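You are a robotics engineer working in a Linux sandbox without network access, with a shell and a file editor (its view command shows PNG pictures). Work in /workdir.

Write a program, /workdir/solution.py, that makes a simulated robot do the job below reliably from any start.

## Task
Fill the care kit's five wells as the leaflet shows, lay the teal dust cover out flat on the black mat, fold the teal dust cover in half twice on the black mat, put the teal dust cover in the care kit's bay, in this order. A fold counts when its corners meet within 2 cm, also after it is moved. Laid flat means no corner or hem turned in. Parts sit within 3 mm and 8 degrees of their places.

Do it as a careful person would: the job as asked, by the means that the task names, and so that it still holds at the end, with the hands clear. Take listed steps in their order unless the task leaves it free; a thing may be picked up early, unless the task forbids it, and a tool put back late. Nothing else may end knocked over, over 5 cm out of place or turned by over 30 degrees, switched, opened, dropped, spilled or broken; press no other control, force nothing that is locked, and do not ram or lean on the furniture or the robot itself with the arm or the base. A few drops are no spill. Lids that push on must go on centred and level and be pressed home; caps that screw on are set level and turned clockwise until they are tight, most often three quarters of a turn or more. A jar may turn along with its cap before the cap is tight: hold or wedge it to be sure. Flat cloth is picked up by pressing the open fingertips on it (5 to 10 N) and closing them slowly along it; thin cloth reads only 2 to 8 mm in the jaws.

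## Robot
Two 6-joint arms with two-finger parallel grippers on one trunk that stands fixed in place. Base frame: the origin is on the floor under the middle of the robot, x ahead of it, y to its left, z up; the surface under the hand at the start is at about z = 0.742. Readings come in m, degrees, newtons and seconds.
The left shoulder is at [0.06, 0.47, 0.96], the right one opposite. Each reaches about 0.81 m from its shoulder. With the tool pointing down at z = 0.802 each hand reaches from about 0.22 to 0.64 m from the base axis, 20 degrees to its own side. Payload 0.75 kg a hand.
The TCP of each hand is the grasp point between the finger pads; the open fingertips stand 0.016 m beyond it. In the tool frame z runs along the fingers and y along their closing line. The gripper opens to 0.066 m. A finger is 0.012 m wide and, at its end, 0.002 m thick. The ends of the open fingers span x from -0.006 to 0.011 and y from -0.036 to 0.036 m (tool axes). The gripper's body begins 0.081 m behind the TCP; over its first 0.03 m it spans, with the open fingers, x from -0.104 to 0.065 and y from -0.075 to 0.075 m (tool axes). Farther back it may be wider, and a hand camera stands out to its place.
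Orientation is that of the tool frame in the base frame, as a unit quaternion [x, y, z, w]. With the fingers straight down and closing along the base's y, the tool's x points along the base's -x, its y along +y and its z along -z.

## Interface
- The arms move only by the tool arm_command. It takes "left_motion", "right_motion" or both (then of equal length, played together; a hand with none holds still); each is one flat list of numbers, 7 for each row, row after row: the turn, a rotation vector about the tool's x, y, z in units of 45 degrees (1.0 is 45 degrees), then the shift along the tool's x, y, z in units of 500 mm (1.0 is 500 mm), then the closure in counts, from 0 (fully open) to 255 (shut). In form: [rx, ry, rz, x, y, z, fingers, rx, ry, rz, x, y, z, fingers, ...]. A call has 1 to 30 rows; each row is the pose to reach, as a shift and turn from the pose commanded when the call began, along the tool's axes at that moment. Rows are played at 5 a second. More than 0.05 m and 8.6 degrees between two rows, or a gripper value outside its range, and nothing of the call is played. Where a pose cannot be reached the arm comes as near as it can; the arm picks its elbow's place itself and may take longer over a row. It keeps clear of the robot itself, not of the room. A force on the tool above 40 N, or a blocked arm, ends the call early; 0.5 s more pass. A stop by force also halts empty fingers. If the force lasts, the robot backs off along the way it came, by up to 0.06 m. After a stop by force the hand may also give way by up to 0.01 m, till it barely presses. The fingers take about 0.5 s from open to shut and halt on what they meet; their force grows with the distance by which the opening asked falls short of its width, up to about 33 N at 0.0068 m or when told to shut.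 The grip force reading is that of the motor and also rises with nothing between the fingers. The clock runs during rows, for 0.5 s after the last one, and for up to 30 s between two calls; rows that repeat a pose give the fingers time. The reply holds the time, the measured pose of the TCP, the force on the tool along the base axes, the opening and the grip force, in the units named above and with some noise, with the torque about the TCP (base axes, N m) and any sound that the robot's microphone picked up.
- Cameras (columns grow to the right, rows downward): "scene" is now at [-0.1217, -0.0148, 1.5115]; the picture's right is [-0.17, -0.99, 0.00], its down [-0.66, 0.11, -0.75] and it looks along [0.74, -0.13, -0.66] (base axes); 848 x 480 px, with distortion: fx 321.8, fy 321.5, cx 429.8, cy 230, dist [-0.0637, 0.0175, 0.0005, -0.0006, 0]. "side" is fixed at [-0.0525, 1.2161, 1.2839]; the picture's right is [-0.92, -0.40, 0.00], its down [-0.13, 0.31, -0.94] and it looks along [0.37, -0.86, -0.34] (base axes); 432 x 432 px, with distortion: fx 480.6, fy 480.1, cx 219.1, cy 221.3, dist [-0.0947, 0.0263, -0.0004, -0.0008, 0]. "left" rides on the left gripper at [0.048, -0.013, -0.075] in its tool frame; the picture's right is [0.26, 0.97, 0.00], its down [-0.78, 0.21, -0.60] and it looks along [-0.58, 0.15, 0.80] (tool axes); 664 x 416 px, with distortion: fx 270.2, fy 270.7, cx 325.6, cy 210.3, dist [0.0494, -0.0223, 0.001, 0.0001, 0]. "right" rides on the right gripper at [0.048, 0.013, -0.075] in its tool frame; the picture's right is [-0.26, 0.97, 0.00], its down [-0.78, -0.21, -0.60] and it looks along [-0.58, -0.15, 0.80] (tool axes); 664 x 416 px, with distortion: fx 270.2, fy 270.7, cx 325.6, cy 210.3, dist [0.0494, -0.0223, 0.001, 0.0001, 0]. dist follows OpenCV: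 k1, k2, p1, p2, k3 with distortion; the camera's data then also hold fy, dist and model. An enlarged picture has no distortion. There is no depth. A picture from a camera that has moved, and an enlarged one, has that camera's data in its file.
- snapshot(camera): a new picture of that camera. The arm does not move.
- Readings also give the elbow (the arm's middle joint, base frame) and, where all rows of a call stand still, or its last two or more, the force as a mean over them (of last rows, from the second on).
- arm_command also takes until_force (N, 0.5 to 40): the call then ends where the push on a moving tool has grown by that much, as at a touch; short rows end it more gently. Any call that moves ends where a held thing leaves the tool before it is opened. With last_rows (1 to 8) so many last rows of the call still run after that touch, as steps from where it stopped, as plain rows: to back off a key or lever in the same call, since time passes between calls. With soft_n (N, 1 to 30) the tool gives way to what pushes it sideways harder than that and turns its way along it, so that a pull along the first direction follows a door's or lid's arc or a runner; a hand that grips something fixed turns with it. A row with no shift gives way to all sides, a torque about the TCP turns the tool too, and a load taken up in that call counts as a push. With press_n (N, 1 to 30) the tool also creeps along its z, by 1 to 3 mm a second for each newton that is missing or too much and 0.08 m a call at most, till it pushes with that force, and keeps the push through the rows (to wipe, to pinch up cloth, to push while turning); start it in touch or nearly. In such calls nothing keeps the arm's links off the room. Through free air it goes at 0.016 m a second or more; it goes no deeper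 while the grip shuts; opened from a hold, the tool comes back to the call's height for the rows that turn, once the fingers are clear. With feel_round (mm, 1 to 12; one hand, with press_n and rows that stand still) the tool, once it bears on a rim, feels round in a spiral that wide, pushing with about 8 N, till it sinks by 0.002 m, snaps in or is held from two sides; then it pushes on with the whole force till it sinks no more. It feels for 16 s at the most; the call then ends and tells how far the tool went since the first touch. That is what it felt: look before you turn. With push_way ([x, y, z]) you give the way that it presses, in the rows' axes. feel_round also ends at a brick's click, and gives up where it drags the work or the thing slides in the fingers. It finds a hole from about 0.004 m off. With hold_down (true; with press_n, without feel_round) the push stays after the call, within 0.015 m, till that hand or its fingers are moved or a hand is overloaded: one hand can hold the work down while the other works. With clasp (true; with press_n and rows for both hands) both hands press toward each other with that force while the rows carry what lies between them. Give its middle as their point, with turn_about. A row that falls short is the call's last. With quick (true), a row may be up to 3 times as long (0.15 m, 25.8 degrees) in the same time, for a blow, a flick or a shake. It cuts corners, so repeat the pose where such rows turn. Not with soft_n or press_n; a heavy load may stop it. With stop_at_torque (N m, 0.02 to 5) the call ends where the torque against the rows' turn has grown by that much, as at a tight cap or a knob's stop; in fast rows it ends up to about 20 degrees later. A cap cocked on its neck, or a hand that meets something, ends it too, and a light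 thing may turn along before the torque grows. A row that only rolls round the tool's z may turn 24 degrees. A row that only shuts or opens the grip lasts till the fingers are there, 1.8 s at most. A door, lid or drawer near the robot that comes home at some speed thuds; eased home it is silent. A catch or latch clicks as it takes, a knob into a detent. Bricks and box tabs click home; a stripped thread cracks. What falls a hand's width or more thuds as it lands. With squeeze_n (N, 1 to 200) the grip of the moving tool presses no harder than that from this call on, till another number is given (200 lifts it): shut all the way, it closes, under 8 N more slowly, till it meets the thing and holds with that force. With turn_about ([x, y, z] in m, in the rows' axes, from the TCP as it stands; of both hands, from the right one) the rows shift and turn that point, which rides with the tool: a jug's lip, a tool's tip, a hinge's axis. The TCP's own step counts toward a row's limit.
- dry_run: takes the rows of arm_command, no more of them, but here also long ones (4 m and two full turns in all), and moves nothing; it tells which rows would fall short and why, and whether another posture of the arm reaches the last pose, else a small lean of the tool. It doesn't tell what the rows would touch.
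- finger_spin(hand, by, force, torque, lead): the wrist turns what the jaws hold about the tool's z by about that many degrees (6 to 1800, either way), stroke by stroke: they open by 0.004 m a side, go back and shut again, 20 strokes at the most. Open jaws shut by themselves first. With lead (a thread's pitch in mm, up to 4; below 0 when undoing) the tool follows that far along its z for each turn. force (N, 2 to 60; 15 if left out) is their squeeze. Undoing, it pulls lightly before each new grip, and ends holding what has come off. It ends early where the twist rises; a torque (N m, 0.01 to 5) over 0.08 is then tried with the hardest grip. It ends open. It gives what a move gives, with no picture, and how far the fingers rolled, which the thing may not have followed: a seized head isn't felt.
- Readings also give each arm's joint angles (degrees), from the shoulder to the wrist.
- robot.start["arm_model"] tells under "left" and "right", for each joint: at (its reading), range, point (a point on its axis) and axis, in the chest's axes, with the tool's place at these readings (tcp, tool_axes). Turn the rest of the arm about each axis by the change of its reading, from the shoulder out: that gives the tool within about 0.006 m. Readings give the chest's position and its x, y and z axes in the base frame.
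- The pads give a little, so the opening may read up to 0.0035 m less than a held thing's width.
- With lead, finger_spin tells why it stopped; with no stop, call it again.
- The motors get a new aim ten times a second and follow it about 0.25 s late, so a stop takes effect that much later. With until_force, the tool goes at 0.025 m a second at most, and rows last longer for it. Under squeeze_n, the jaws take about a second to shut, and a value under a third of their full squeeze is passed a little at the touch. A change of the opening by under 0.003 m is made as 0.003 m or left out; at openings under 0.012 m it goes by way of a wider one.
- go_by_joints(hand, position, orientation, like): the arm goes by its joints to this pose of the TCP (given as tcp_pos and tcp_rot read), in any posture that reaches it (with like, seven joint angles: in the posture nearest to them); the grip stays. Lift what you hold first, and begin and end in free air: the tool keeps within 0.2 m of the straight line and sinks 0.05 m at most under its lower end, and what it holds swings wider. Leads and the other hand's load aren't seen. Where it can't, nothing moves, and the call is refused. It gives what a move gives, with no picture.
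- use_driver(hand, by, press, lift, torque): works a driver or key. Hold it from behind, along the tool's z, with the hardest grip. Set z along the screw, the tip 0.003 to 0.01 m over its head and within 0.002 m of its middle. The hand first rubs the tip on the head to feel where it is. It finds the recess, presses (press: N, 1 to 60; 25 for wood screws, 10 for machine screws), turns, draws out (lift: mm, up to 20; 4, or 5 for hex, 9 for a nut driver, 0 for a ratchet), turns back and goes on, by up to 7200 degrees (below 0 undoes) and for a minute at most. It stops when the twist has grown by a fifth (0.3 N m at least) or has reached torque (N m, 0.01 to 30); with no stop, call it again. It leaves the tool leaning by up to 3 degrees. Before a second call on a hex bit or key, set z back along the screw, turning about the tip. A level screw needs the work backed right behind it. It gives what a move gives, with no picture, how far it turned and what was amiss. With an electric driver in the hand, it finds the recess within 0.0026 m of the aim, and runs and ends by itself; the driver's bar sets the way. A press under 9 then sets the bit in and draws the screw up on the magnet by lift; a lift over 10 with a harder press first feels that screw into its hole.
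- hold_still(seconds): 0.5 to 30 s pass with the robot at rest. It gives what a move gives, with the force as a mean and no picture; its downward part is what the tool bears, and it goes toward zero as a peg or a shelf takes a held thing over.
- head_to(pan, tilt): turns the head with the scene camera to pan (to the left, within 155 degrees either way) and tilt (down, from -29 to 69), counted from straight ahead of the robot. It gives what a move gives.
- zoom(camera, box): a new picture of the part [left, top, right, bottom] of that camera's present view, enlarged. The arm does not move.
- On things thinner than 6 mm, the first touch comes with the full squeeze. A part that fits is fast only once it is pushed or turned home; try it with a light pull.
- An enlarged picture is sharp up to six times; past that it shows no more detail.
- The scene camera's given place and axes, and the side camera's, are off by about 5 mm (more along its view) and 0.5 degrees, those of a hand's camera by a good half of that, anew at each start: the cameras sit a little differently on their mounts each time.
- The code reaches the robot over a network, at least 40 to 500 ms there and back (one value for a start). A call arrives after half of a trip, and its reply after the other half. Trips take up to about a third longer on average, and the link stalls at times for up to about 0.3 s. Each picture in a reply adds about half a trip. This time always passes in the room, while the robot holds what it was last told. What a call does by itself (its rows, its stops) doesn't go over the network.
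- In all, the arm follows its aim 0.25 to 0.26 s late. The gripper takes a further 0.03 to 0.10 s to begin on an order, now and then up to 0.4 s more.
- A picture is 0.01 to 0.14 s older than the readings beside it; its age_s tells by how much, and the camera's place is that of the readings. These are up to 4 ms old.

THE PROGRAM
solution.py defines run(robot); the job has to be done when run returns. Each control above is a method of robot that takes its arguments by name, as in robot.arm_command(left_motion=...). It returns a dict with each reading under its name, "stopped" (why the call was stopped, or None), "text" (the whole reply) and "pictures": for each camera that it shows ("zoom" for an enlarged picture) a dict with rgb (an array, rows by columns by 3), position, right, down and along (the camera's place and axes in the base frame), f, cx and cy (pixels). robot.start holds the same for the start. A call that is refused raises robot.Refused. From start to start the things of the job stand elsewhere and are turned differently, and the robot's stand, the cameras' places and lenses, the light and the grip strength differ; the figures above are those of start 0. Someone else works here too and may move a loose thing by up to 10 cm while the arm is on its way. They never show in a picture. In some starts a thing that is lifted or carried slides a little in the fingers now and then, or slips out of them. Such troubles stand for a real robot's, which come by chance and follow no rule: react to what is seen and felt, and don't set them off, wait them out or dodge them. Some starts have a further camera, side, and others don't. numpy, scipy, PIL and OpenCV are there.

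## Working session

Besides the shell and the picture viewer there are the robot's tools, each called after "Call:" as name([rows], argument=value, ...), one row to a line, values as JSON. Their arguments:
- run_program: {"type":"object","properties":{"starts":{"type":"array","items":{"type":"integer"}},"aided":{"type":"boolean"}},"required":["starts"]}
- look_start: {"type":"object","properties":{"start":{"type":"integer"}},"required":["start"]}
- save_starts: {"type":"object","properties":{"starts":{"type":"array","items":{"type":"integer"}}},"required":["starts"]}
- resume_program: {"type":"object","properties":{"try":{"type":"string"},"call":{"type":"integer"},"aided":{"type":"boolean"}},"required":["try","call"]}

Start 0 reads:
t: 0.0
left_tcp_pos: [0.3492, 0.3624, 1.0825]
left_tcp_rot: [0.001, 1.0, 0.003, -0.004]
left_wrist_force: [0.4, 0.1, -0.3]
left_torque: [-0.02, -0.03, -0.01]
left_width: 0.0659
left_gripper_force: 0.0
left_joint angles: [20.5, -9.2, 0.0, 96.1, -0.1, 93.7, 20.3]
left_elbow: [0.0701, 0.466, 1.266]
right_tcp_pos: [0.3537, -0.0104, 0.9868]
right_tcp_rot: [-0.001, 1.0, -0.006, -0.004]
right_wrist_force: [1.0, 1.0, 0.7]
right_torque: [-0.01, 0.04, 0.01]
right_width: 0.0659
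right_gripper_force: 0.0
right_joint angles: [57.4, 44.9, 0.0, 34.3, 0.1, 101.7, 57.3]
right_elbow: [0.197, -0.2562, 1.1299]
chest position: [0.0001, -0.0, 0.96]
chest axes: [[1.0, 0.0, 0.0], [0.0, 1.0, 0.0], [0.0, 0.0, 1.0]]
head pan, tilt: [-9.8, 41.7]
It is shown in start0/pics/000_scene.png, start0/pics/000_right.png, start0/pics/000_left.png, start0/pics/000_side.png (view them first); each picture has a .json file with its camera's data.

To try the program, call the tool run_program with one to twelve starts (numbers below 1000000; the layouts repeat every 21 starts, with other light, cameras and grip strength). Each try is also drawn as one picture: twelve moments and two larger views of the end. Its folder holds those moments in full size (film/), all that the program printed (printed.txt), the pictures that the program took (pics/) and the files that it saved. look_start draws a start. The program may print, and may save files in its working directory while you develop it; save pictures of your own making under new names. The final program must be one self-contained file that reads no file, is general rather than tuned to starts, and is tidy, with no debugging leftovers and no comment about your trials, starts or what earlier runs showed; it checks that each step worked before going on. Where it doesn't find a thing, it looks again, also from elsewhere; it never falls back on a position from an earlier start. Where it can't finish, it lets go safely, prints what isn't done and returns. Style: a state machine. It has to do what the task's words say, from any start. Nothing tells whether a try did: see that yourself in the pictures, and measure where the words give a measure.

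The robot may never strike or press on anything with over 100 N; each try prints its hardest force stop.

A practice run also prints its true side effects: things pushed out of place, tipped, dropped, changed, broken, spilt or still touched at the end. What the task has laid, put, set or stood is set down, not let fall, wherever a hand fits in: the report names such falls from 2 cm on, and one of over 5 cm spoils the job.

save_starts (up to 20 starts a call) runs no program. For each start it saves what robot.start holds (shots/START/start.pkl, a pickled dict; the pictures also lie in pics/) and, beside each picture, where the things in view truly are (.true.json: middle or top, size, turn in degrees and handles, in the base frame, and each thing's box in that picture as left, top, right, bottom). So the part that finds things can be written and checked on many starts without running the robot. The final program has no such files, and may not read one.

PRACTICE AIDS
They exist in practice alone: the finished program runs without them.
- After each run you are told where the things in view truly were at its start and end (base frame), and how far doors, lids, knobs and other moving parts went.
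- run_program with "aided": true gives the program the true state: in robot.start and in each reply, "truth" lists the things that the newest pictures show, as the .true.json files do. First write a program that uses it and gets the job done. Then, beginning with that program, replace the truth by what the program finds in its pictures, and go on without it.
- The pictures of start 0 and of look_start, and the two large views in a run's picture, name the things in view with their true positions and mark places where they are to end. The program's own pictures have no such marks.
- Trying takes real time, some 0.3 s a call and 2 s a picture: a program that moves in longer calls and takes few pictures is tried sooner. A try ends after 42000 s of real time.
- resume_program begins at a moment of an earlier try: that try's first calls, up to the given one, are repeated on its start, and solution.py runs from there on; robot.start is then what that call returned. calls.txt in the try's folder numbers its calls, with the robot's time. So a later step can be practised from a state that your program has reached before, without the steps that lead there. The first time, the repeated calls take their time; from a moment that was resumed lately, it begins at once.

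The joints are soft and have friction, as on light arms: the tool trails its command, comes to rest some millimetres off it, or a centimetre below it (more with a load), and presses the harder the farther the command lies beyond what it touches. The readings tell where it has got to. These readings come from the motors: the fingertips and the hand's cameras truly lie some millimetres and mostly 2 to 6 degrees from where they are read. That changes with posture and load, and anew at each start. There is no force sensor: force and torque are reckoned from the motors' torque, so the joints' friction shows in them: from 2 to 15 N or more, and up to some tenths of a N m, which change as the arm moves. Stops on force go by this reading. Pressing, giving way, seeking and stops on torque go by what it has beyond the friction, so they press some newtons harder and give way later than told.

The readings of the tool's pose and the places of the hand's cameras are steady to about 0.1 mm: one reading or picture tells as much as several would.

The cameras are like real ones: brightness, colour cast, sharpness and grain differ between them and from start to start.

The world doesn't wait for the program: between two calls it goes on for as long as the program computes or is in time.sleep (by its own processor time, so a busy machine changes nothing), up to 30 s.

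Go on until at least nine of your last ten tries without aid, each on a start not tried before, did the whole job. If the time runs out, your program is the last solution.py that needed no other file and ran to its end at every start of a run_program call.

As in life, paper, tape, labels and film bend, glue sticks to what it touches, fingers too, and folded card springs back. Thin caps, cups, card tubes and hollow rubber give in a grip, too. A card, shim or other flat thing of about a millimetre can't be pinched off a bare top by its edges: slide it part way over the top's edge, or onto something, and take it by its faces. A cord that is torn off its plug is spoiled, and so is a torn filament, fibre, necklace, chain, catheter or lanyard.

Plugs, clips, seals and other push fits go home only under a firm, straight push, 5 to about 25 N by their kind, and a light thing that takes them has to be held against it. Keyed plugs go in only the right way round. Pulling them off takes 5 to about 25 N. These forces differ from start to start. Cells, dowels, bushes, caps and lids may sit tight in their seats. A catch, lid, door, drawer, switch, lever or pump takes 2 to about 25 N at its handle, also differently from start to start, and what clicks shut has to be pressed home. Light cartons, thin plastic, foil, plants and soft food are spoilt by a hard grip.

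```bash
cd /workdir; ls -laR . | head -50; for f in start0/pics/*.json; do echo $f; cat $f; echo; done; nproc; free -g; python3 -V
```

```text
.:
total 16
drwxr-xr-x  4 agent agent 4096 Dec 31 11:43 .
drwxr-xr-x 22 root  root  4096 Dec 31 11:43 ..
drwxr-xr-x  2 agent agent 4096 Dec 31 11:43 pics
drwxr-xr-x  3 agent agent 4096 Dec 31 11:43 start0

./pics:
total 8
drwxr-xr-x 2 agent agent 4096 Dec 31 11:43 .
drwxr-xr-x 4 agent agent 4096 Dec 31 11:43 ..

./start0:
total 12
drwxr-xr-x 3 agent agent 4096 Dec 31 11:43 .
drwxr-xr-x 4 agent agent 4096 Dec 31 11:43 ..
drwxr-xr-x 2 agent agent 4096 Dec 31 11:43 pics

./start0/pics:
total 1548
drwxr-xr-x 2 agent agent   4096 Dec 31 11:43 .
drwxr-xr-x 3 agent agent   4096 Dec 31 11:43 ..
-rw-r--r-- 1 agent agent    274 Jan  1  1970 000_left.json
-rw-r--r-- 1 agent agent 373288 Jan  1  1970 000_left.png
-rw-r--r-- 1 agent agent    275 Jan  1  1970 000_right.json
-rw-r--r-- 1 agent agent 322764 Jan  1  1970 000_right.png
-rw-r--r-- 1 agent agent    279 Jan  1  1970 000_scene.json
-rw-r--r-- 1 agent agent 562332 Jan  1  1970 000_scene.png
-rw-r--r-- 1 agent agent    279 Jan  1  1970 000_side.json
-rw-r--r-- 1 agent agent 291767 Jan  1  1970 000_side.png
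start0/pics/000_left.json
{"position": [0.3016, 0.3488, 1.1578], "right": [-0.2542, 0.9672, 0.0047], "down": [0.7807, 0.2024, 0.5912], "along": [0.5709, 0.154, -0.8065], "f": 270.2, "cx": 325.6, "cy": 210.3, "fy": 270.7, "dist": [0.0494, -0.0223, 0.001, 0.0001, 0], "model": "radial", "age_s": 0.017}
start0/pics/000_right.json
{"position": [0.3058, 0.0032, 1.062], "right": [0.2535, 0.9672, -0.0161], "down": [0.7816, -0.195, 0.5925], "along": [0.5699, -0.1629, -0.8054], "f": 270.2, "cx": 325.6, "cy": 210.3, "fy": 270.7, "dist": [0.0494, -0.0223, 0.001, 0.0001, 0], "model": "radial", "age_s": 0.024}
start0/pics/000_scene.json
{"position": [-0.1217, -0.0148, 1.5115], "right": [-0.1703, -0.9854, 0.0], "down": [-0.655, 0.1132, -0.7471], "along": [0.7362, -0.1272, -0.6647], "f": 321.8, "cx": 429.8, "cy": 230.0, "fy": 321.5, "dist": [-0.0637, 0.0175, 0.0005, -0.0006, 0], "model": "radial", "age_s": 0.039}
start0/pics/000_side.json
{"position": [-0.0525, 1.2161, 1.2839], "right": [-0.9187, -0.395, 0.0], "down": [-0.1332, 0.3099, -0.9414], "along": [0.3719, -0.8648, -0.3373], "f": 480.6, "cx": 219.1, "cy": 221.3, "fy": 480.1, "dist": [-0.0947, 0.0263, -0.0004, -0.0008, 0], "model": "radial", "age_s": 0.066}
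2
               total        used        free      shared  buff/cache   available
Mem:               3           0           3           0           0           3
Swap:              0           0           0
Python 3.13.15
```

View /workdir/start0/pics/000_scene.png

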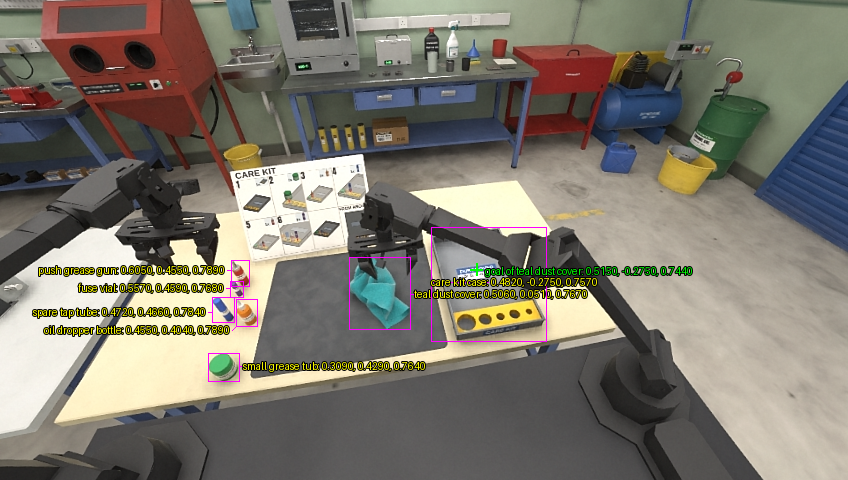

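View /workdir/start0/pics/000_right.png

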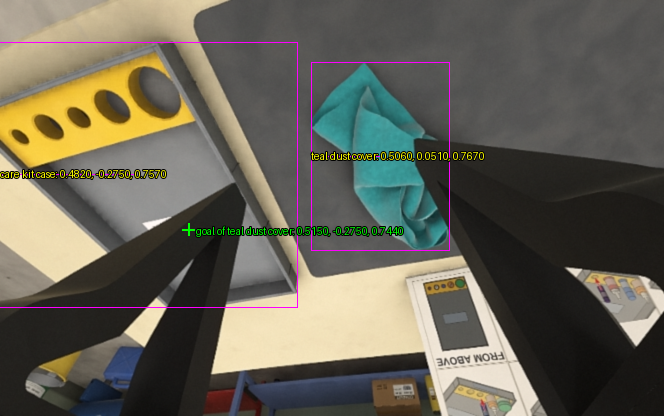

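View /workdir/start0/pics/000_left.png

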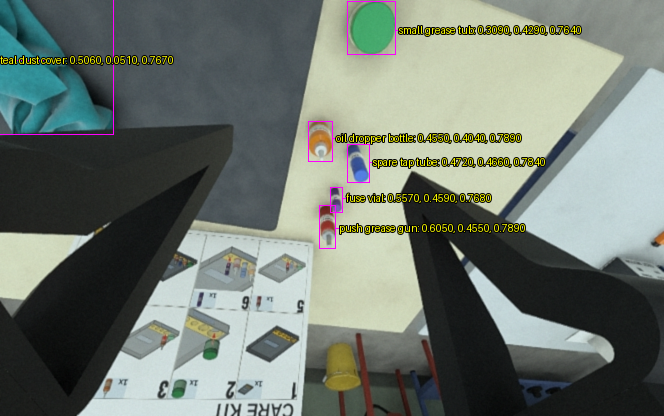

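View /workdir/start0/pics/000_side.png

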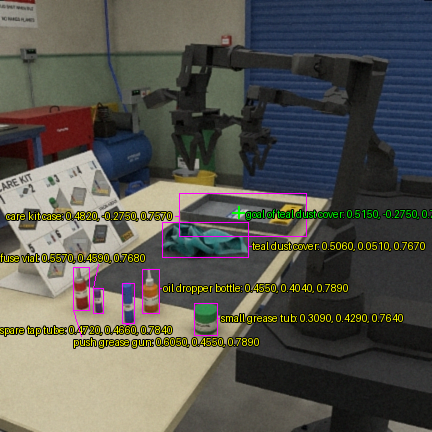

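Call:
save_starts(starts=[0,1,2,3,4,5,6,7,8,9,10,11,12,13,14,15,16,17,18,19])

```text
shots/0: start.pkl, pics/000_scene.true.json, pics/000_right.true.json, pics/000_left.true.json, pics/000_side.true.json
shots/1: start.pkl, pics/000_scene.true.json, pics/000_right.true.json, pics/000_left.true.json, pics/000_side.true.json
shots/2: start.pkl, pics/000_scene.true.json, pics/000_right.true.json, pics/000_left.true.json, pics/000_side.true.json
shots/3: start.pkl, pics/000_scene.true.json, pics/000_right.true.json, pics/000_left.true.json, pics/000_side.true.json
shots/4: start.pkl, pics/000_scene.true.json, pics/000_right.true.json, pics/000_left.true.json, pics/000_side.true.json
shots/5: start.pkl, pics/000_scene.true.json, pics/000_right.true.json, pics/000_left.true.json, pics/000_side.true.json
shots/6: start.pkl, pics/000_scene.true.json, pics/000_right.true.json, pics/000_left.true.json, pics/000_side.true.json
shots/7: start.pkl, pics/000_scene.true.json, pics/000_right.true.json, pics/000_left.true.json, pics/000_side.true.json
shots/8: start.pkl, pics/000_scene.true.json, pics/000_right.true.json, pics/000_left.true.json, pics/000_side.true.json
shots/9: start.pkl, pics/000_scene.true.json, pics/000_right.true.json, pics/000_left.true.json, pics/000_side.true.json
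shots/10: start.pkl, pics/000_scene.true.json, pics/000_right.true.json, pics/000_left.true.json, pics/000_side.true.json
shots/11: start.pkl, pics/000_scene.true.json, pics/000_right.true.json, pics/000_left.true.json, pics/000_side.true.json
shots/12: start.pkl, pics/000_scene.true.json, pics/000_right.true.json, pics/000_left.true.json, pics/000_side.true.json
shots/13: start.pkl, pics/000_scene.true.json, pics/000_right.true.json, pics/000_left.true.json, pics/000_side.true.json
shots/14: start.pkl, pics/000_scene.true.json, pics/000_right.true.json, pics/000_left.true.json, pics/000_side.true.json
shots/15: start.pkl, pics/000_scene.true.json, pics/000_right.true.json, pics/000_left.true.json, pics/000_side.true.json
shots/16: start.pkl, pics/000_scene.true.json, pics/000_right.true.json, pics/000_left.true.json, pics/000_side.true.json
shots/17: start.pkl, pics/000_scene.true.json, pics/000_right.true.json, pics/000_left.true.json, pics/000_side.true.json
shots/18: start.pkl, pics/000_scene.true.json, pics/000_right.true.json, pics/000_left.true.json, pics/000_side.true.json
shots/19: start.pkl, pics/000_scene.true.json, pics/000_right.true.json, pics/000_left.true.json, pics/000_side.true.json
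```

Call:
save_starts(starts=[20])

```text
shots/20: start.pkl, pics/000_scene.true.json, pics/000_right.true.json, pics/000_left.true.json, pics/000_side.true.json
```

```bash
cd /workdir; ls shots/0 shots/0/pics; cat shots/0/pics/000_scene.true.json; python3 -c "
import pickle
s=pickle.load(open('shots/0/start.pkl','rb'))
for k,v in s.items():
    if k=='pictures':
        for c,p in v.items(): print(c,{a:(b.shape if hasattr(b,'shape') else b) for a,b in p.items()})
    else: print(k,v)
"
```

```text
shots/0:
pics
start.pkl

shots/0/pics:
000_left.json
000_left.png
000_left.true.json
000_right.json
000_right.png
000_right.true.json
000_scene.json
000_scene.png
000_scene.true.json
000_side.json
000_side.png
000_side.true.json
{"time_s": 0.0, "things": [{"name": "small grease tub", "centre": [0.309, 0.429, 0.764], "size": [0.049, 0.049, 0.048], "yaw": 64.0, "tilt": 0, "foot_top_z": [0.74, 0.788], "box": [208, 353, 239, 381]}, {"name": "oil dropper bottle", "centre": [0.455, 0.404, 0.789], "size": [0.033, 0.033, 0.098], "yaw": -153.0, "tilt": 0, "foot_top_z": [0.74, 0.838], "box": [236, 299, 257, 326]}, {"name": "spare tap tube", "centre": [0.472, 0.466, 0.784], "size": [0.021, 0.021, 0.088], "yaw": -106.0, "tilt": 0, "foot_top_z": [0.74, 0.828], "box": [212, 297, 234, 322]}, {"name": "push grease gun", "centre": [0.605, 0.455, 0.789], "size": [0.027, 0.027, 0.098], "yaw": 47.0, "tilt": 0, "foot_top_z": [0.74, 0.838], "box": [231, 260, 249, 286]}, {"name": "fuse vial", "centre": [0.557, 0.459, 0.768], "size": [0.016, 0.016, 0.056], "yaw": -100.0, "tilt": 0, "foot_top_z": [0.74, 0.796], "box": [230, 281, 243, 297]}, {"name": "teal dust cover", "centre": [0.506, 0.051, 0.767], "corners": [[0.596, 0.101, 0.752], [0.361, 0.024, 0.743], [0.4, -0.043, 0.747], [0.612, 0.043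, 0.744]], "top_z": 0.813, "own_corners": [[0.529, 0.1, 0.743], [0.612, 0.043, 0.744], [0.464, 0.088, 0.779], [0.361, 0.024, 0.743]], "lies_open": 0.18, "box": [349, 257, 410, 329]}, {"name": "black mat", "top": [0.48, 0.12, 0.742], "size": [0.496, 0.396], "yaw": -90.0}, {"name": "care kit's bay", "top": [0.515, -0.275, 0.744], "size": [0.228, 0.298], "yaw": -90.0}, {"name": "care kit case", "centre": [0.482, -0.275, 0.757], "size": [0.24, 0.376, 0.034], "yaw": -90.0, "tilt": 0, "foot_top_z": [0.74, 0.774], "box": [431, 227, 546, 341]}]}stopped None
text t: 0.0
left_tcp_pos: [0.3492, 0.3624, 1.0825]
left_tcp_rot: [0.001, 1.0, 0.003, -0.004]
left_wrist_force: [0.4, 0.1, -0.3]
left_torque: [-0.02, -0.03, -0.01]
left_width: 0.0659
left_gripper_force: 0.0
left_joint angles: [20.5, -9.2, 0.0, 96.1, -0.1, 93.7, 20.3]
left_elbow: [0.0701, 0.466, 1.266]
right_tcp_pos: [0.3537, -0.0104, 0.9868]
right_tcp_rot: [-0.001, 1.0, -0.006, -0.004]
right_wrist_force: [1.0, 1.0, 0.7]
right_torque: [-0.01, 0.04, 0.01]
right_width: 0.0659
right_gripper_force: 0.0
right_joint angles: [57.4, 44.9, 0.0, 34.3, 0.1, 101.7, 57.3]
right_elbow: [0.197, -0.2562, 1.1299]
chest position: [0.0001, -0.0, 0.96]
chest axes: [[1.0, 0.0, 0.0], [0.0, 1.0, 0.0], [0.0, 0.0, 1.0]]
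head pan, tilt: [-9.8, 41.7]
t 0.0
left_tcp_pos [0.3492, 0.3624, 1.0825]
left_tcp_rot [0.001, 1.0, 0.003, -0.004]
left_wrist_force [0.4, 0.1, -0.3]
left_torque [-0.02, -0.03, -0.01]
left_width 0.0659
left_gripper_force 0.0
left_joint angles [20.5, -9.2, 0.0, 96.1, -0.1, 93.7, 20.3]
left_elbow [0.0701, 0.466, 1.266]
right_tcp_pos [0.3537, -0.0104, 0.9868]
right_tcp_rot [-0.001, 1.0, -0.006, -0.004]
right_wrist_force [1.0, 1.0, 0.7]
right_torque [-0.01, 0.04, 0.01]
right_width 0.0659
right_gripper_force 0.0
right_joint angles [57.4, 44.9, 0.0, 34.3, 0.1, 101.7, 57.3]
right_elbow [0.197, -0.2562, 1.1299]
chest position [0.0001, -0.0, 0.96]
chest axes [[1.0, 0.0, 0.0], [0.0, 1.0, 0.0], [0.0, 0.0, 1.0]]
head pan, tilt [-9.8, 41.7]
scene {'position': (3,), 'right': (3,), 'down': (3,), 'along': (3,), 'f': 321.8, 'cx': 429.8, 'cy': 230.0, 'fy': 321.5, 'dist': (5,), 'model': 'radial', 'age_s': 0.039, 'rgb': (480, 848, 3)}
right {'position': (3,), 'right': (3,), 'down': (3,), 'along': (3,), 'f': 270.2, 'cx': 325.6, 'cy': 210.3, 'fy': 270.7, 'dist': (5,), 'model': 'radial', 'age_s': 0.024, 'rgb': (416, 664, 3)}
left {'position': (3,), 'right': (3,), 'down': (3,), 'along': (3,), 'f': 270.2, 'cx': 325.6, 'cy': 210.3, 'fy': 270.7, 'dist': (5,), 'model': 'radial', 'age_s': 0.017, 'rgb': (416, 664, 3)}
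side {'position': (3,), 'right': (3,), 'down': (3,), 'along': (3,), 'f': 480.6, 'cx': 219.1, 'cy': 221.3, 'fy': 480.1, 'dist': (5,), 'model': 'radial', 'age_s': 0.066, 'rgb': (432, 432, 3)}
arm_model {'left': {'at': [20.47, -9.19, 0.0, 96.07, -0.08, 93.67, 20.29], 'range': [[-175.0, 175.0], [-104.0, 70.0], [0.0, 0.0], [2.0, 178.0], [-175.0, 175.0], [-105.0, 126.0], [-175.0, 175.0]], 'point': [[0.06, 0.47, -0.0481], [0.06, 0.47, 0.0], [0.06, 0.47, 0.0], [0.0702, 0.4662, 0.3057], [0.2573, 0.3963, 0.3165], [0.3508, 0.3614, 0.322], [0.3499, 0.3619, 0.2172]], 'axis': [[0.0, 0.0, -1.0], [0.3498, 0.9368, 0.0], [0.0, 0.0, 0.0], [0.3498, 0.9368, 0.0], [-0.9354, 0.3493, -0.0544], [0.3497, 0.9369, 0.0014], [0.0085, -0.0046, 1.0]], 'slides': [False, False, False, False, False, False, False], 'tcp': [0.3492, 0.3623, 0.1223], 'tool_axes': [[-1.0, 0.0023, 0.0077], [0.0023, 1.0, 0.0046], [-0.0077, 0.0046, -1.0]]}, 'right': {'at': [57.4, 44.9, 0.0, 34.31, 0.08, 101.71, 57.27], 'range': [[-175.0, 175.0], [-104.0, 70.0], [0.0, 0.0], [2.0, 178.0], [-175.0, 175.0], [-105.0, 126.0], [-175.0, 175.0]], 'point': [[0.06, -0.47, -0.048], [0.06, -0.47, 0.0], [0.06, -0.47, 0.0], [0.1968, -0.2561, 0.1705], [0.3026, -0.0905, 0.2079], [0.3556, -0.0078, 0.2266], [0.3545, -0.0091, 0.1219]], 'axis': [[0.0, 0.0, 1.0], [-0.8425, 0.5387, 0.0], [0.0, 0.0, 0.0], [-0.8425, 0.5387, 0.0], [0.5292, 0.8276, 0.1872], [-0.8426, 0.5385, 0.0013], [-0.0098, -0.0129, -0.9999]], 'slides': [False, False, False, False, False, False, False], 'tcp': [0.3537, -0.0103, 0.0269], 'tool_axes': [[-1.0, -0.0017, 0.009], [-0.0018, 0.9999, -0.0128], [-0.009, -0.0129, -0.9999]]}}
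```

```bash
cd /workdir; cat > tools_dump.py <<'E'
import json,pickle,glob,numpy as np
for s in range(21):
    st=pickle.load(open(f'shots/{s}/start.pkl','rb'))
    th={}
    for f in glob.glob(f'shots/{s}/pics/*.true.json'):
        for t in json.load(open(f))['things']: th[t['name']]=t
    print('==',s,list(st['pictures']),st['head pan, tilt'],st['left_tcp_pos'],st['right_tcp_pos'],st['pictures']['scene']['position'], st['pictures']['scene']['f'])
    for n,t in th.items():
        print('   ',n,t.get('centre',t.get('top')),t.get('size'),t.get('yaw'),t.get('lies_open',''),t.get('top_z',''))
E
python3 tools_dump.py
```

```text
== 0 ['scene', 'right', 'left', 'side'] [-9.8, 41.7] [0.3492, 0.3624, 1.0825] [0.3537, -0.0104, 0.9868] [-0.1217 -0.0148  1.5115] 321.8
    small grease tub [0.309, 0.429, 0.764] [0.049, 0.049, 0.048] 64.0  
    oil dropper bottle [0.455, 0.404, 0.789] [0.033, 0.033, 0.098] -153.0  
    spare tap tube [0.472, 0.466, 0.784] [0.021, 0.021, 0.088] -106.0  
    push grease gun [0.605, 0.455, 0.789] [0.027, 0.027, 0.098] 47.0  
    fuse vial [0.557, 0.459, 0.768] [0.016, 0.016, 0.056] -100.0  
    teal dust cover [0.506, 0.051, 0.767] None None 0.18 0.813
    black mat [0.48, 0.12, 0.742] [0.496, 0.396] -90.0  
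    care kit's bay [0.515, -0.275, 0.744] [0.228, 0.298] -90.0  
    care kit case [0.482, -0.275, 0.757] [0.24, 0.376, 0.034] -90.0  
== 1 ['scene', 'right', 'left', 'side'] [3.8, 59.9] [0.4196, 0.3498, 1.0683] [0.3457, -0.0757, 0.9642] [-0.1386  0.0046  1.4865] 382.4
    small grease tub [0.551, 0.331, 0.765] [0.049, 0.049, 0.048] -171.0  
    oil dropper bottle [0.507, 0.396, 0.789] [0.033, 0.033, 0.098] 150.0  
    spare tap tube [0.313, 0.494, 0.784] [0.021, 0.021, 0.088] -66.0  
    push grease gun [0.388, 0.386, 0.789] [0.027, 0.027, 0.098] -175.0  
    fuse vial [0.573, 0.502, 0.768] [0.016, 0.016, 0.056] -5.0  
    teal dust cover [0.497, 0.06, 0.762] None None 0.21 0.801
    black mat [0.48, 0.07, 0.742] [0.496, 0.396] -90.0  
    care kit's bay [0.515, -0.325, 0.744] [0.228, 0.298] -90.0  
    care kit case [0.482, -0.325, 0.757] [0.24, 0.376, 0.034] -90.0  
== 2 ['scene', 'right', 'left', 'side'] [1.7, 55.5] [0.351, 0.0439, 1.0007] [0.453, -0.318, 1.019] [-0.1334  0.0023  1.4921] 396.1
    small grease tub [0.314, 0.096, 0.764] [0.049, 0.049, 0.048] -86.0  
    oil dropper bottle [0.376, 0.255, 0.789] [0.033, 0.033, 0.098] -178.0  
    spare tap tube [0.378, 0.164, 0.784] [0.021, 0.021, 0.088] -102.0  
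    push grease gun [0.469, 0.33, 0.789] [0.027, 0.027, 0.098] 18.0  
    fuse vial [0.549, 0.128, 0.768] [0.016, 0.016, 0.056] 152.0  
    teal dust cover [0.489, -0.123, 0.767] None None 0.21 0.813
    black mat [0.48, -0.18, 0.742] [0.496, 0.396] -90.0  
    care kit's bay [0.515, -0.575, 0.744] [0.228, 0.298] -90.0  
    care kit case [0.482, -0.575, 0.757] [0.24, 0.376, 0.034] -90.0  
    care kit leaflet [0.801, -0.129, 0.873] [0.42, 0.193, 0.265] -92.0  
== 3 ['scene', 'right', 'left', 'side'] [-13.2, 55.9] [0.3162, 0.1601, 1.0945] [0.3333, -0.1204, 1.0284] [-0.1358 -0.0167  1.4915] 334.7
    small grease tub [0.44, 0.466, 0.764] [0.049, 0.049, 0.048] 74.0  
    oil dropper bottle [0.327, 0.223, 0.789] [0.033, 0.033, 0.098] 61.0  
    spare tap tube [0.359, 0.294, 0.784] [0.021, 0.021, 0.088] -77.0  
    push grease gun [0.532, 0.251, 0.789] [0.027, 0.027, 0.098] 36.0  
    fuse vial [0.407, 0.275, 0.768] [0.016, 0.016, 0.056] -98.0  
    teal dust cover [0.46, -0.152, 0.767] None None 0.2 0.815
    black mat [0.48, -0.08, 0.742] [0.496, 0.396] -90.0  
    care kit's bay [0.515, -0.475, 0.744] [0.228, 0.298] -90.0  
== 4 ['scene', 'right', 'left', 'side'] [-13.3, 46.7] [0.3341, 0.1164, 1.0439] [0.2638, -0.1212, 1.0879] [-0.1268 -0.019   1.5041] 351.4
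    small grease tub [0.618, 0.352, 0.764] [0.049, 0.049, 0.048] -72.0  
    oil dropper bottle [0.356, 0.219, 0.789] [0.033, 0.033, 0.098] 28.0  
    spare tap tube [0.398, 0.281, 0.784] [0.021, 0.021, 0.088] -112.0  
    push grease gun [0.501, 0.252, 0.789] [0.027, 0.027, 0.098] -107.0  
    fuse vial [0.628, 0.201, 0.768] [0.016, 0.016, 0.056] 5.0  
    teal dust cover [0.516, -0.122, 0.766] None None 0.18 0.808
    black mat [0.48, -0.08, 0.742] [0.496, 0.396] -90.0  
    care kit's bay [0.515, -0.475, 0.744] [0.228, 0.298] -90.0  
== 5 ['scene', 'right', 'left', 'side'] [5.4, 41.6] [0.3371, 0.1087, 0.9866] [0.3318, -0.1235, 0.9864] [-0.1208  0.0081  1.5116] 330.3
    small grease tub [0.421, 0.277, 0.764] [0.049, 0.049, 0.048] -158.0  
    oil dropper bottle [0.341, 0.247, 0.789] [0.033, 0.033, 0.098] -169.0  
    spare tap tube [0.401, 0.357, 0.784] [0.021, 0.021, 0.088] -85.0  
    push grease gun [0.429, 0.191, 0.789] [0.027, 0.027, 0.098] 27.0  
    fuse vial [0.29, 0.202, 0.768] [0.016, 0.016, 0.056] -23.0  
    teal dust cover [0.522, -0.07, 0.766] None None 0.21 0.811
    black mat [0.48, -0.08, 0.742] [0.496, 0.396] -90.0  
    care kit's bay [0.515, -0.475, 0.744] [0.228, 0.298] -90.0  
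    care kit case [0.482, -0.475, 0.757] [0.24, 0.376, 0.034] -90.0  
== 6 ['scene', 'right', 'left', 'side'] [15.9, 59.3] [0.3391, 0.3763, 1.0534] [0.3534, 0.0073, 0.9628] [-0.1404  0.019   1.4874] 365.8
    small grease tub [0.476, 0.448, 0.764] [0.049, 0.049, 0.048] -158.0  
    oil dropper bottle [0.375, 0.445, 0.789] [0.033, 0.033, 0.098] -63.0  
    spare tap tube [0.349, 0.532, 0.784] [0.021, 0.021, 0.088] -112.0  
    push grease gun [0.523, 0.556, 0.789] [0.027, 0.027, 0.098] 86.0  
    fuse vial [0.319, 0.467, 0.768] [0.016, 0.016, 0.056] -177.0  
    teal dust cover [0.497, 0.111, 0.766] None None 0.18 0.815
    black mat [0.48, 0.12, 0.742] [0.496, 0.396] -90.0  
    care kit's bay [0.515, -0.275, 0.744] [0.228, 0.298] -90.0  
    care kit case [0.482, -0.275, 0.757] [0.24, 0.376, 0.034] -90.0  
== 7 ['scene', 'right', 'left', 'side'] [1.9, 44.6] [0.3243, 0.1425, 1.0085] [0.3173, -0.1578, 1.0472] [-0.1229  0.0029  1.5071] 419.1
    small grease tub [0.591, 0.244, 0.764] [0.049, 0.049, 0.048] 158.0  
    oil dropper bottle [0.414, 0.217, 0.789] [0.033, 0.033, 0.098] 64.0  
    spare tap tube [0.351, 0.285, 0.784] [0.021, 0.021, 0.088] -68.0  
    push grease gun [0.313, 0.41, 0.789] [0.027, 0.027, 0.098] -29.0  
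    fuse vial [0.497, 0.24, 0.768] [0.016, 0.016, 0.056] -158.0  
    teal dust cover [0.519, -0.112, 0.766] None None 0.2 0.816
    black mat [0.48, -0.08, 0.742] [0.496, 0.396] -90.0  
    care kit's bay [0.515, -0.475, 0.744] [0.228, 0.298] -90.0  
== 8 ['scene', 'right', 'left', 'side'] [12.0, 41.8] [0.3406, 0.3416, 1.0714] [0.3519, -0.0354, 0.9641] [-0.1225  0.018   1.5113] 334.3
    small grease tub [0.52, 0.424, 0.764] [0.049, 0.049, 0.048] 115.0  
    oil dropper bottle [0.527, 0.607, 0.789] [0.033, 0.033, 0.098] 139.0  
    spare tap tube [0.408, 0.506, 0.784] [0.021, 0.021, 0.088] -101.0  
    push grease gun [0.63, 0.427, 0.789] [0.027, 0.027, 0.098] -6.0  
    fuse vial [0.553, 0.512, 0.768] [0.016, 0.016, 0.056] 47.0  
    teal dust cover [0.485, 0.129, 0.768] None None 0.23 0.812
    black mat [0.48, 0.12, 0.742] [0.496, 0.396] -90.0  
    care kit's bay [0.515, -0.275, 0.744] [0.228, 0.298] -90.0  
    care kit case [0.482, -0.275, 0.757] [0.24, 0.376, 0.034] -90.0  
== 9 ['scene', 'right', 'left', 'side'] [3.2, 45.5] [0.3345, 0.2916, 1.097] [0.3538, 0.0073, 0.9632] [-0.1237  0.0046  1.5057] 440.9
    small grease tub [0.562, 0.521, 0.764] [0.049, 0.049, 0.048] -133.0  
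    oil dropper bottle [0.638, 0.433, 0.789] [0.033, 0.033, 0.098] -114.0  
    spare tap tube [0.364, 0.471, 0.784] [0.021, 0.021, 0.088] -114.0  
    push grease gun [0.297, 0.509, 0.789] [0.027, 0.027, 0.098] -42.0  
    fuse vial [0.58, 0.452, 0.768] [0.016, 0.016, 0.056] -174.0  
    teal dust cover [0.523, 0.168, 0.766] None None 0.21 0.813
    black mat [0.48, 0.12, 0.742] [0.496, 0.396] -90.0  
    care kit's bay [0.515, -0.275, 0.744] [0.228, 0.298] -90.0  
    care kit case [0.482, -0.275, 0.757] [0.24, 0.376, 0.034] -90.0  
== 10 ['scene', 'right', 'left', 'side'] [-7.6, 48.0] [0.3242, 0.1418, 1.0519] [0.3208, -0.1495, 1.0262] [-0.1265 -0.0108  1.5022] 357.9
    small grease tub [0.395, 0.421, 0.764] [0.049, 0.049, 0.048] -59.0  
    oil dropper bottle [0.548, 0.208, 0.789] [0.033, 0.033, 0.098] -84.0  
    spare tap tube [0.321, 0.266, 0.784] [0.021, 0.021, 0.088] -54.0  
    push grease gun [0.402, 0.249, 0.789] [0.027, 0.027, 0.098] 126.0  
    fuse vial [0.3, 0.203, 0.768] [0.016, 0.016, 0.056] -14.0  
    teal dust cover [0.534, -0.094, 0.767] None None 0.2 0.808
    black mat [0.48, -0.08, 0.742] [0.496, 0.396] -90.0  
    care kit's bay [0.515, -0.475, 0.744] [0.228, 0.298] -90.0  
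    care kit case [0.482, -0.475, 0.757] [0.24, 0.376, 0.034] -90.0  
== 11 ['scene', 'right', 'left', 'side'] [-9.7, 57.6] [0.3233, 0.7187, 0.982] [0.264, -0.1192, 1.0766] [-0.1367 -0.012   1.4895] 328.3
    small grease tub [0.707, 0.328, 0.764] [0.049, 0.049, 0.048] -119.0  
    oil dropper bottle [0.485, 0.231, 0.789] [0.033, 0.033, 0.098] -80.0  
    spare tap tube [0.289, 0.318, 0.784] [0.021, 0.021, 0.088] -93.0  
    push grease gun [0.511, 0.304, 0.789] [0.027, 0.027, 0.098] 8.0  
    fuse vial [0.359, 0.369, 0.768] [0.016, 0.016, 0.056] -63.0  
    teal dust cover [0.508, -0.102, 0.765] None None 0.2 0.809
    black mat [0.48, -0.08, 0.742] [0.496, 0.396] -90.0  
    care kit's bay [0.515, -0.475, 0.744] [0.228, 0.298] -90.0  
== 12 ['scene', 'right', 'left', 'side'] [-1.6, 52.8] [0.2712, 0.1038, 1.081] [0.3299, -0.1284, 1.0129] [-0.1306 -0.0021  1.4955] 341.1
    small grease tub [0.497, 0.286, 0.764] [0.049, 0.049, 0.048] -96.0  
    oil dropper bottle [0.426, 0.233, 0.789] [0.033, 0.033, 0.098] -78.0  
    spare tap tube [0.369, 0.347, 0.784] [0.021, 0.021, 0.088] -106.0  
    push grease gun [0.641, 0.233, 0.789] [0.027, 0.027, 0.098] -95.0  
    fuse vial [0.444, 0.296, 0.768] [0.016, 0.016, 0.056] 12.0  
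    teal dust cover [0.49, -0.142, 0.766] None None 0.2 0.815
    black mat [0.48, -0.08, 0.742] [0.496, 0.396] -90.0  
    care kit's bay [0.515, -0.475, 0.744] [0.228, 0.298] -90.0  
    care kit case [0.482, -0.475, 0.757] [0.24, 0.376, 0.034] -90.0  
== 13 ['scene', 'right', 'left', 'side'] [6.8, 54.8] [0.3487, 0.2863, 1.0887] [0.3535, -0.0088, 0.9636] [-0.1331  0.0088  1.493 ] 373.6
    small grease tub [0.448, 0.451, 0.764] [0.049, 0.049, 0.048] -99.0  
    oil dropper bottle [0.595, 0.437, 0.789] [0.033, 0.033, 0.098] -134.0  
    spare tap tube [0.376, 0.465, 0.784] [0.021, 0.021, 0.088] -88.0  
    push grease gun [0.296, 0.527, 0.789] [0.027, 0.027, 0.098] -120.0  
    fuse vial [0.546, 0.397, 0.768] [0.016, 0.016, 0.056] -160.0  
    teal dust cover [0.494, 0.182, 0.765] None None 0.19 0.807
    black mat [0.48, 0.12, 0.742] [0.496, 0.396] -90.0  
    care kit's bay [0.515, -0.275, 0.744] [0.228, 0.298] -90.0  
    care kit case [0.482, -0.275, 0.757] [0.24, 0.376, 0.034] -90.0  
== 14 ['scene', 'right', 'left', 'side'] [-18.3, 57.1] [0.3352, 0.7061, 1.004] [0.3767, -0.1818, 1.008] [-0.1388 -0.0226  1.49  ] 408.5
    small grease tub [0.394, 0.257, 0.764] [0.049, 0.049, 0.048] 177.0  
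    oil dropper bottle [0.665, 0.22, 0.789] [0.033, 0.033, 0.098] -61.0  
    spare tap tube [0.486, 0.221, 0.784] [0.021, 0.021, 0.088] -85.0  
    push grease gun [0.539, 0.243, 0.789] [0.027, 0.027, 0.098] 66.0  
    fuse vial [0.558, 0.312, 0.768] [0.016, 0.016, 0.056] 82.0  
    teal dust cover [0.496, -0.122, 0.766] None None 0.21 0.808
    black mat [0.48, -0.08, 0.742] [0.496, 0.396] -90.0  
    care kit's bay [0.515, -0.475, 0.744] [0.228, 0.298] -90.0  
    care kit case [0.482, -0.475, 0.757] [0.24, 0.376, 0.034] -90.0  
== 15 ['scene', 'right', 'left', 'side'] [-3.9, 46.9] [0.3438, 0.4158, 1.0124] [0.3535, 0.0054, 0.9631] [-0.125  -0.0056  1.5038] 364.5
    small grease tub [0.478, 0.512, 0.764] [0.049, 0.049, 0.048] -47.0  
    oil dropper bottle [0.58, 0.491, 0.789] [0.033, 0.033, 0.098] 86.0  
    spare tap tube [0.395, 0.416, 0.784] [0.021, 0.021, 0.088] -75.0  
    push grease gun [0.324, 0.458, 0.789] [0.027, 0.027, 0.098] -50.0  
    fuse vial [0.472, 0.428, 0.768] [0.016, 0.016, 0.056] 49.0  
    teal dust cover [0.471, 0.042, 0.766] None None 0.2 0.819
    black mat [0.48, 0.12, 0.742] [0.496, 0.396] -90.0  
    care kit's bay [0.515, -0.275, 0.744] [0.228, 0.298] -90.0  
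    care kit case [0.482, -0.275, 0.757] [0.24, 0.376, 0.034] -90.0  
== 16 ['scene', 'right', 'left', 'side'] [-14.1, 57.9] [0.3305, 0.1263, 0.9964] [0.312, -0.1684, 1.0699] [-0.1382 -0.0173  1.489 ] 390.8
    small grease tub [0.4, 0.208, 0.764] [0.049, 0.049, 0.048] 76.0  
    oil dropper bottle [0.547, 0.224, 0.789] [0.033, 0.033, 0.098] -18.0  
    spare tap tube [0.307, 0.225, 0.784] [0.021, 0.021, 0.088] -81.0  
    push grease gun [0.285, 0.3, 0.789] [0.027, 0.027, 0.098] 111.0  
    fuse vial [0.569, 0.323, 0.768] [0.016, 0.016, 0.056] -88.0  
    teal dust cover [0.501, -0.098, 0.766] None None 0.2 0.82
    black mat [0.48, -0.08, 0.742] [0.496, 0.396] -90.0  
    care kit's bay [0.515, -0.475, 0.744] [0.228, 0.298] -90.0  
== 17 ['scene', 'right', 'left', 'side'] [9.6, 49.6] [0.3258, 0.3057, 1.0423] [0.3522, -0.026, 0.964] [-0.1284  0.0134  1.5   ] 365.0
    small grease tub [0.457, 0.537, 0.764] [0.049, 0.049, 0.048] 55.0  
    oil dropper bottle [0.636, 0.515, 0.789] [0.033, 0.033, 0.098] -22.0  
    spare tap tube [0.375, 0.553, 0.784] [0.021, 0.021, 0.088] -77.0  
    push grease gun [0.407, 0.44, 0.789] [0.027, 0.027, 0.098] 129.0  
    fuse vial [0.334, 0.512, 0.768] [0.016, 0.016, 0.056] 132.0  
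    teal dust cover [0.469, 0.068, 0.769] None None 0.2 0.815
    black mat [0.48, 0.12, 0.742] [0.496, 0.396] -90.0  
    care kit's bay [0.515, -0.275, 0.744] [0.228, 0.298] -90.0  
    care kit case [0.482, -0.275, 0.757] [0.24, 0.376, 0.034] -90.0  
== 18 ['scene', 'right', 'left', 'side'] [-0.3, 50.9] [0.3248, 0.1422, 1.0451] [0.2766, -0.0894, 1.086] [-1.2870e-01 -5.0000e-04  1.4981e+00] 359.0
    small grease tub [0.43, 0.265, 0.764] [0.049, 0.049, 0.048] 73.0  
    oil dropper bottle [0.293, 0.34, 0.789] [0.033, 0.033, 0.098] 51.0  
    spare tap tube [0.368, 0.293, 0.784] [0.021, 0.021, 0.088] -76.0  
    push grease gun [0.478, 0.373, 0.789] [0.027, 0.027, 0.098] 173.0  
    fuse vial [0.531, 0.295, 0.768] [0.016, 0.016, 0.056] 41.0  
    teal dust cover [0.507, -0.08, 0.764] None None 0.21 0.805
    black mat [0.48, -0.08, 0.742] [0.496, 0.396] -90.0  
    care kit's bay [0.515, -0.475, 0.744] [0.228, 0.298] -90.0  
== 19 ['scene', 'right', 'left', 'side'] [8.1, 43.0] [0.3642, 0.4059, 0.9898] [0.3522, -0.0288, 0.9634] [-0.1224  0.012   1.5094] 409.5
    small grease tub [0.446, 0.438, 0.764] [0.049, 0.049, 0.048] 120.0  
    oil dropper bottle [0.554, 0.47, 0.789] [0.033, 0.033, 0.098] -43.0  
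    spare tap tube [0.388, 0.504, 0.784] [0.021, 0.021, 0.088] -91.0  
    push grease gun [0.296, 0.484, 0.789] [0.027, 0.027, 0.098] -16.0  
    fuse vial [0.341, 0.549, 0.768] [0.016, 0.016, 0.056] 14.0  
    teal dust cover [0.533, 0.155, 0.767] None None 0.2 0.814
    black mat [0.48, 0.12, 0.742] [0.496, 0.396] -90.0  
    care kit's bay [0.515, -0.275, 0.744] [0.228, 0.298] -90.0  
    care kit case [0.482, -0.275, 0.757] [0.24, 0.376, 0.034] -90.0  
== 20 ['scene', 'right', 'left', 'side'] [0.0, 54.7] [0.3275, 0.1359, 1.0449] [0.2622, -0.1232, 1.0948] [-0.1325 -0.      1.4931] 373.0
    small grease tub [0.364, 0.237, 0.764] [0.049, 0.049, 0.048] -119.0  
    oil dropper bottle [0.635, 0.226, 0.789] [0.033, 0.033, 0.098] 132.0  
    spare tap tube [0.449, 0.205, 0.784] [0.021, 0.021, 0.088] -115.0  
    push grease gun [0.296, 0.43, 0.789] [0.027, 0.027, 0.098] 84.0  
    fuse vial [0.289, 0.202, 0.768] [0.016, 0.016, 0.056] 37.0  
    teal dust cover [0.46, -0.155, 0.764] None None 0.21 0.818
    black mat [0.48, -0.08, 0.742] [0.496, 0.396] -90.0  
    care kit's bay [0.515, -0.475, 0.744] [0.228, 0.298] -90.0  
```

```bash
cd /workdir; python3 -c "
import pickle,numpy as np,cv2
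ims=[]
for s in range(21):
    st=pickle.load(open(f'shots/{s}/start.pkl','rb'))
    ims.append(st['pictures']['scene']['rgb'][100:440,100:740,::-1])
for k in range(0,21,6):
    g=ims[k:k+6]
    while len(g)<6: g.append(np.zeros_like(g[0]))
    cv2.imwrite(f'pics/m{k}.png',np.vstack([np.hstack(g[i:i+2]) for i in (0,2,4)]))
"
```

```text
(no output)
```

View /workdir/pics/m0.png

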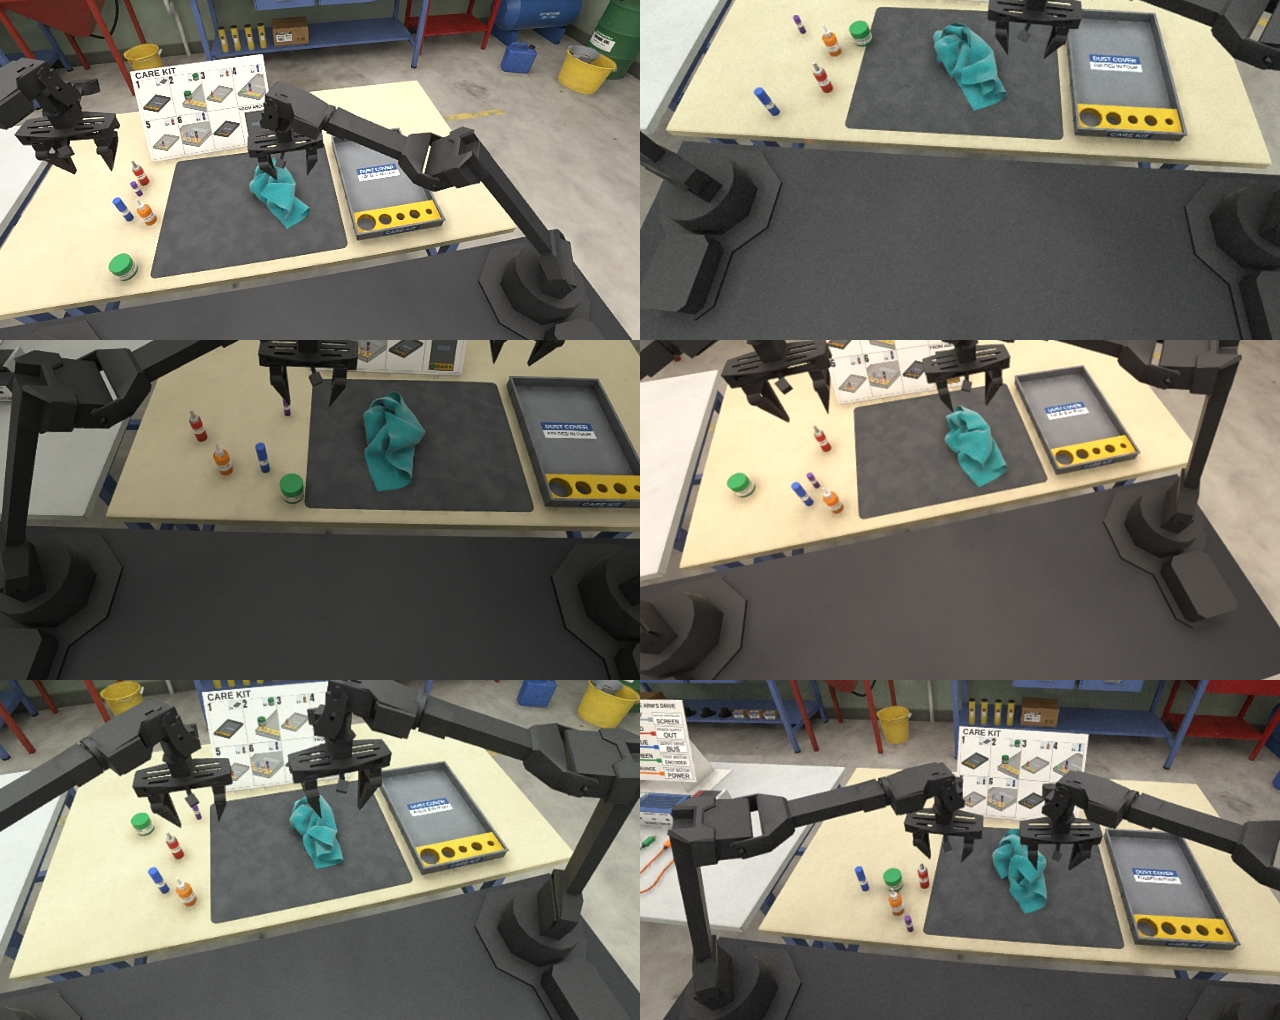

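View /workdir/pics/m6.png

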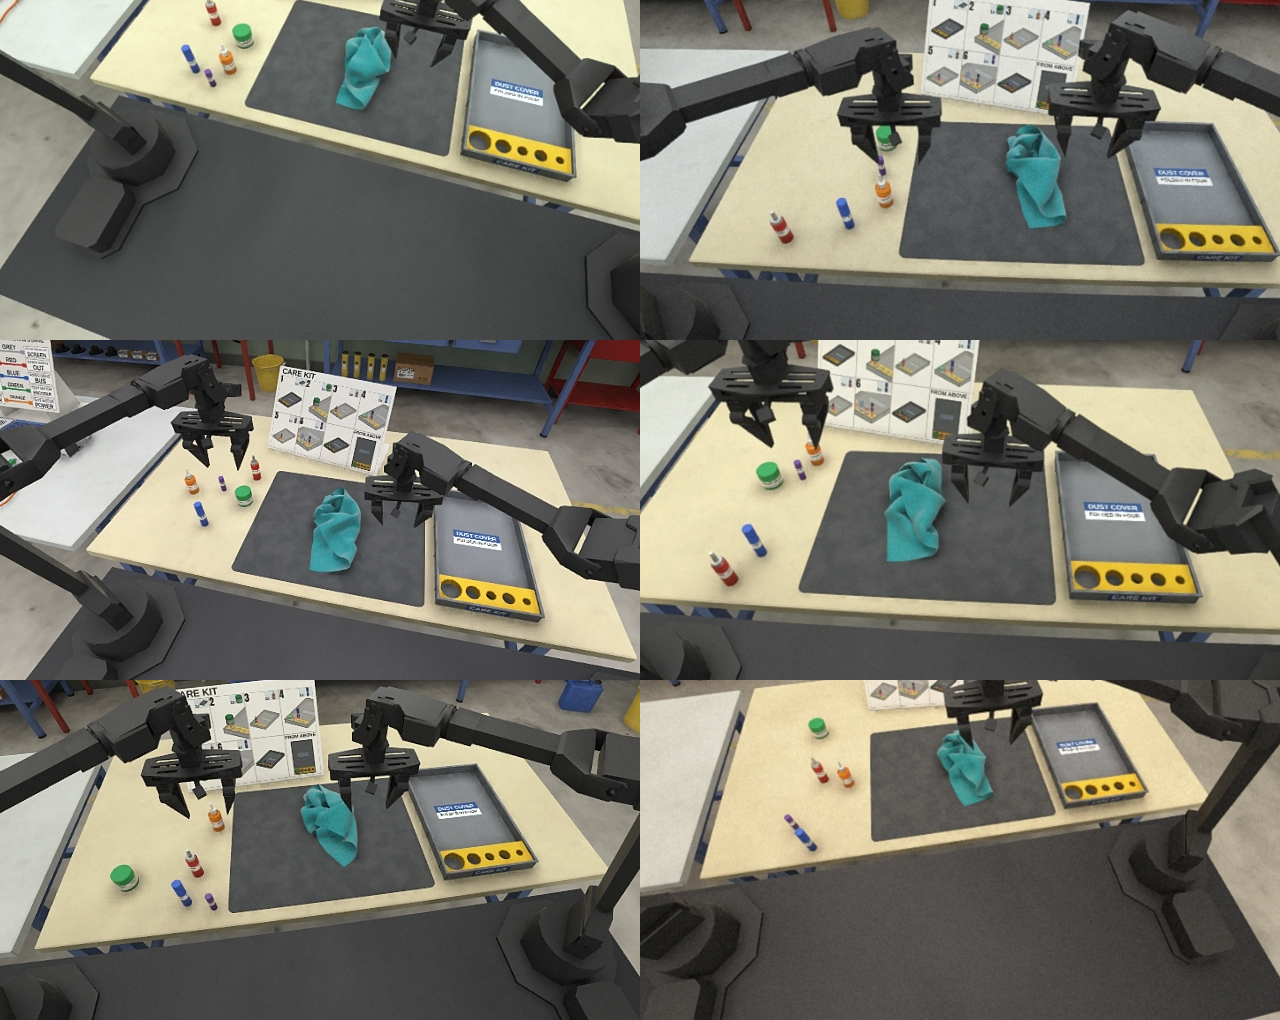

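```bash
cd /workdir; mkdir -p dev; cat > solution.py <<'E'
import numpy as np, time, pickle
from scipy.spatial.transform import Rotation as Rot
def show(r):
    print({k:v for k,v in r.items() if k not in('pictures','text','arm_model')}, list(r.get('pictures',{})))
def proj(p,X):
    d=np.array(X)-p['position']; z=d@p['along']
    return np.array([p['cx']+p['f']*(d@p['right'])/z, p['cy']+p['f']*(d@p['down'])/z])
def run(robot):
    print([a for a in dir(robot) if not a.startswith('__')])
    print(robot.start.keys())
    print(robot.start.get('truth'))
    r=robot.go_by_joints(hand='right',position=[0.3,-0.6,1.05],orientation=[0,1,0,0]); show(r); print(r['text'])
    r=robot.go_by_joints(hand='left',position=[0.3,0.6,1.05],orientation=[0,1,0,0]); show(r)
    r=robot.head_to(pan=0,tilt=45); show(r)
    r=robot.snapshot(camera='scene'); show(r); print(r['text'])
    p=r['pictures']['scene']
    for X,w in (([0.78,0.15,0.87],80),([0.33,-0.275,0.77],70),([0.5,0.05,0.76],70),([0.45,0.44,0.76],90)):
        u=proj(p,X)
        r=robot.zoom(camera='scene',box=[int(u[0]-w),int(u[1]-w*0.7),int(u[0]+w),int(u[1]+w*0.7)]); print(r['text'])
        print({k:(v.shape if k=='rgb' else v) for k,v in r['pictures']['zoom'].items()})
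    r=robot.arm_command(left_motion=[0,0,0,0,0,0.05,0, 0,0,0,0,0,0.1,0]); show(r); print(r['text'])
    r=robot.dry_run(left_motion=[0,0,0,-0.9,0,0.05,0, 0,0,0,-1.4,0,0.1,0]); print(r)
E
```

```text
(no output)
```

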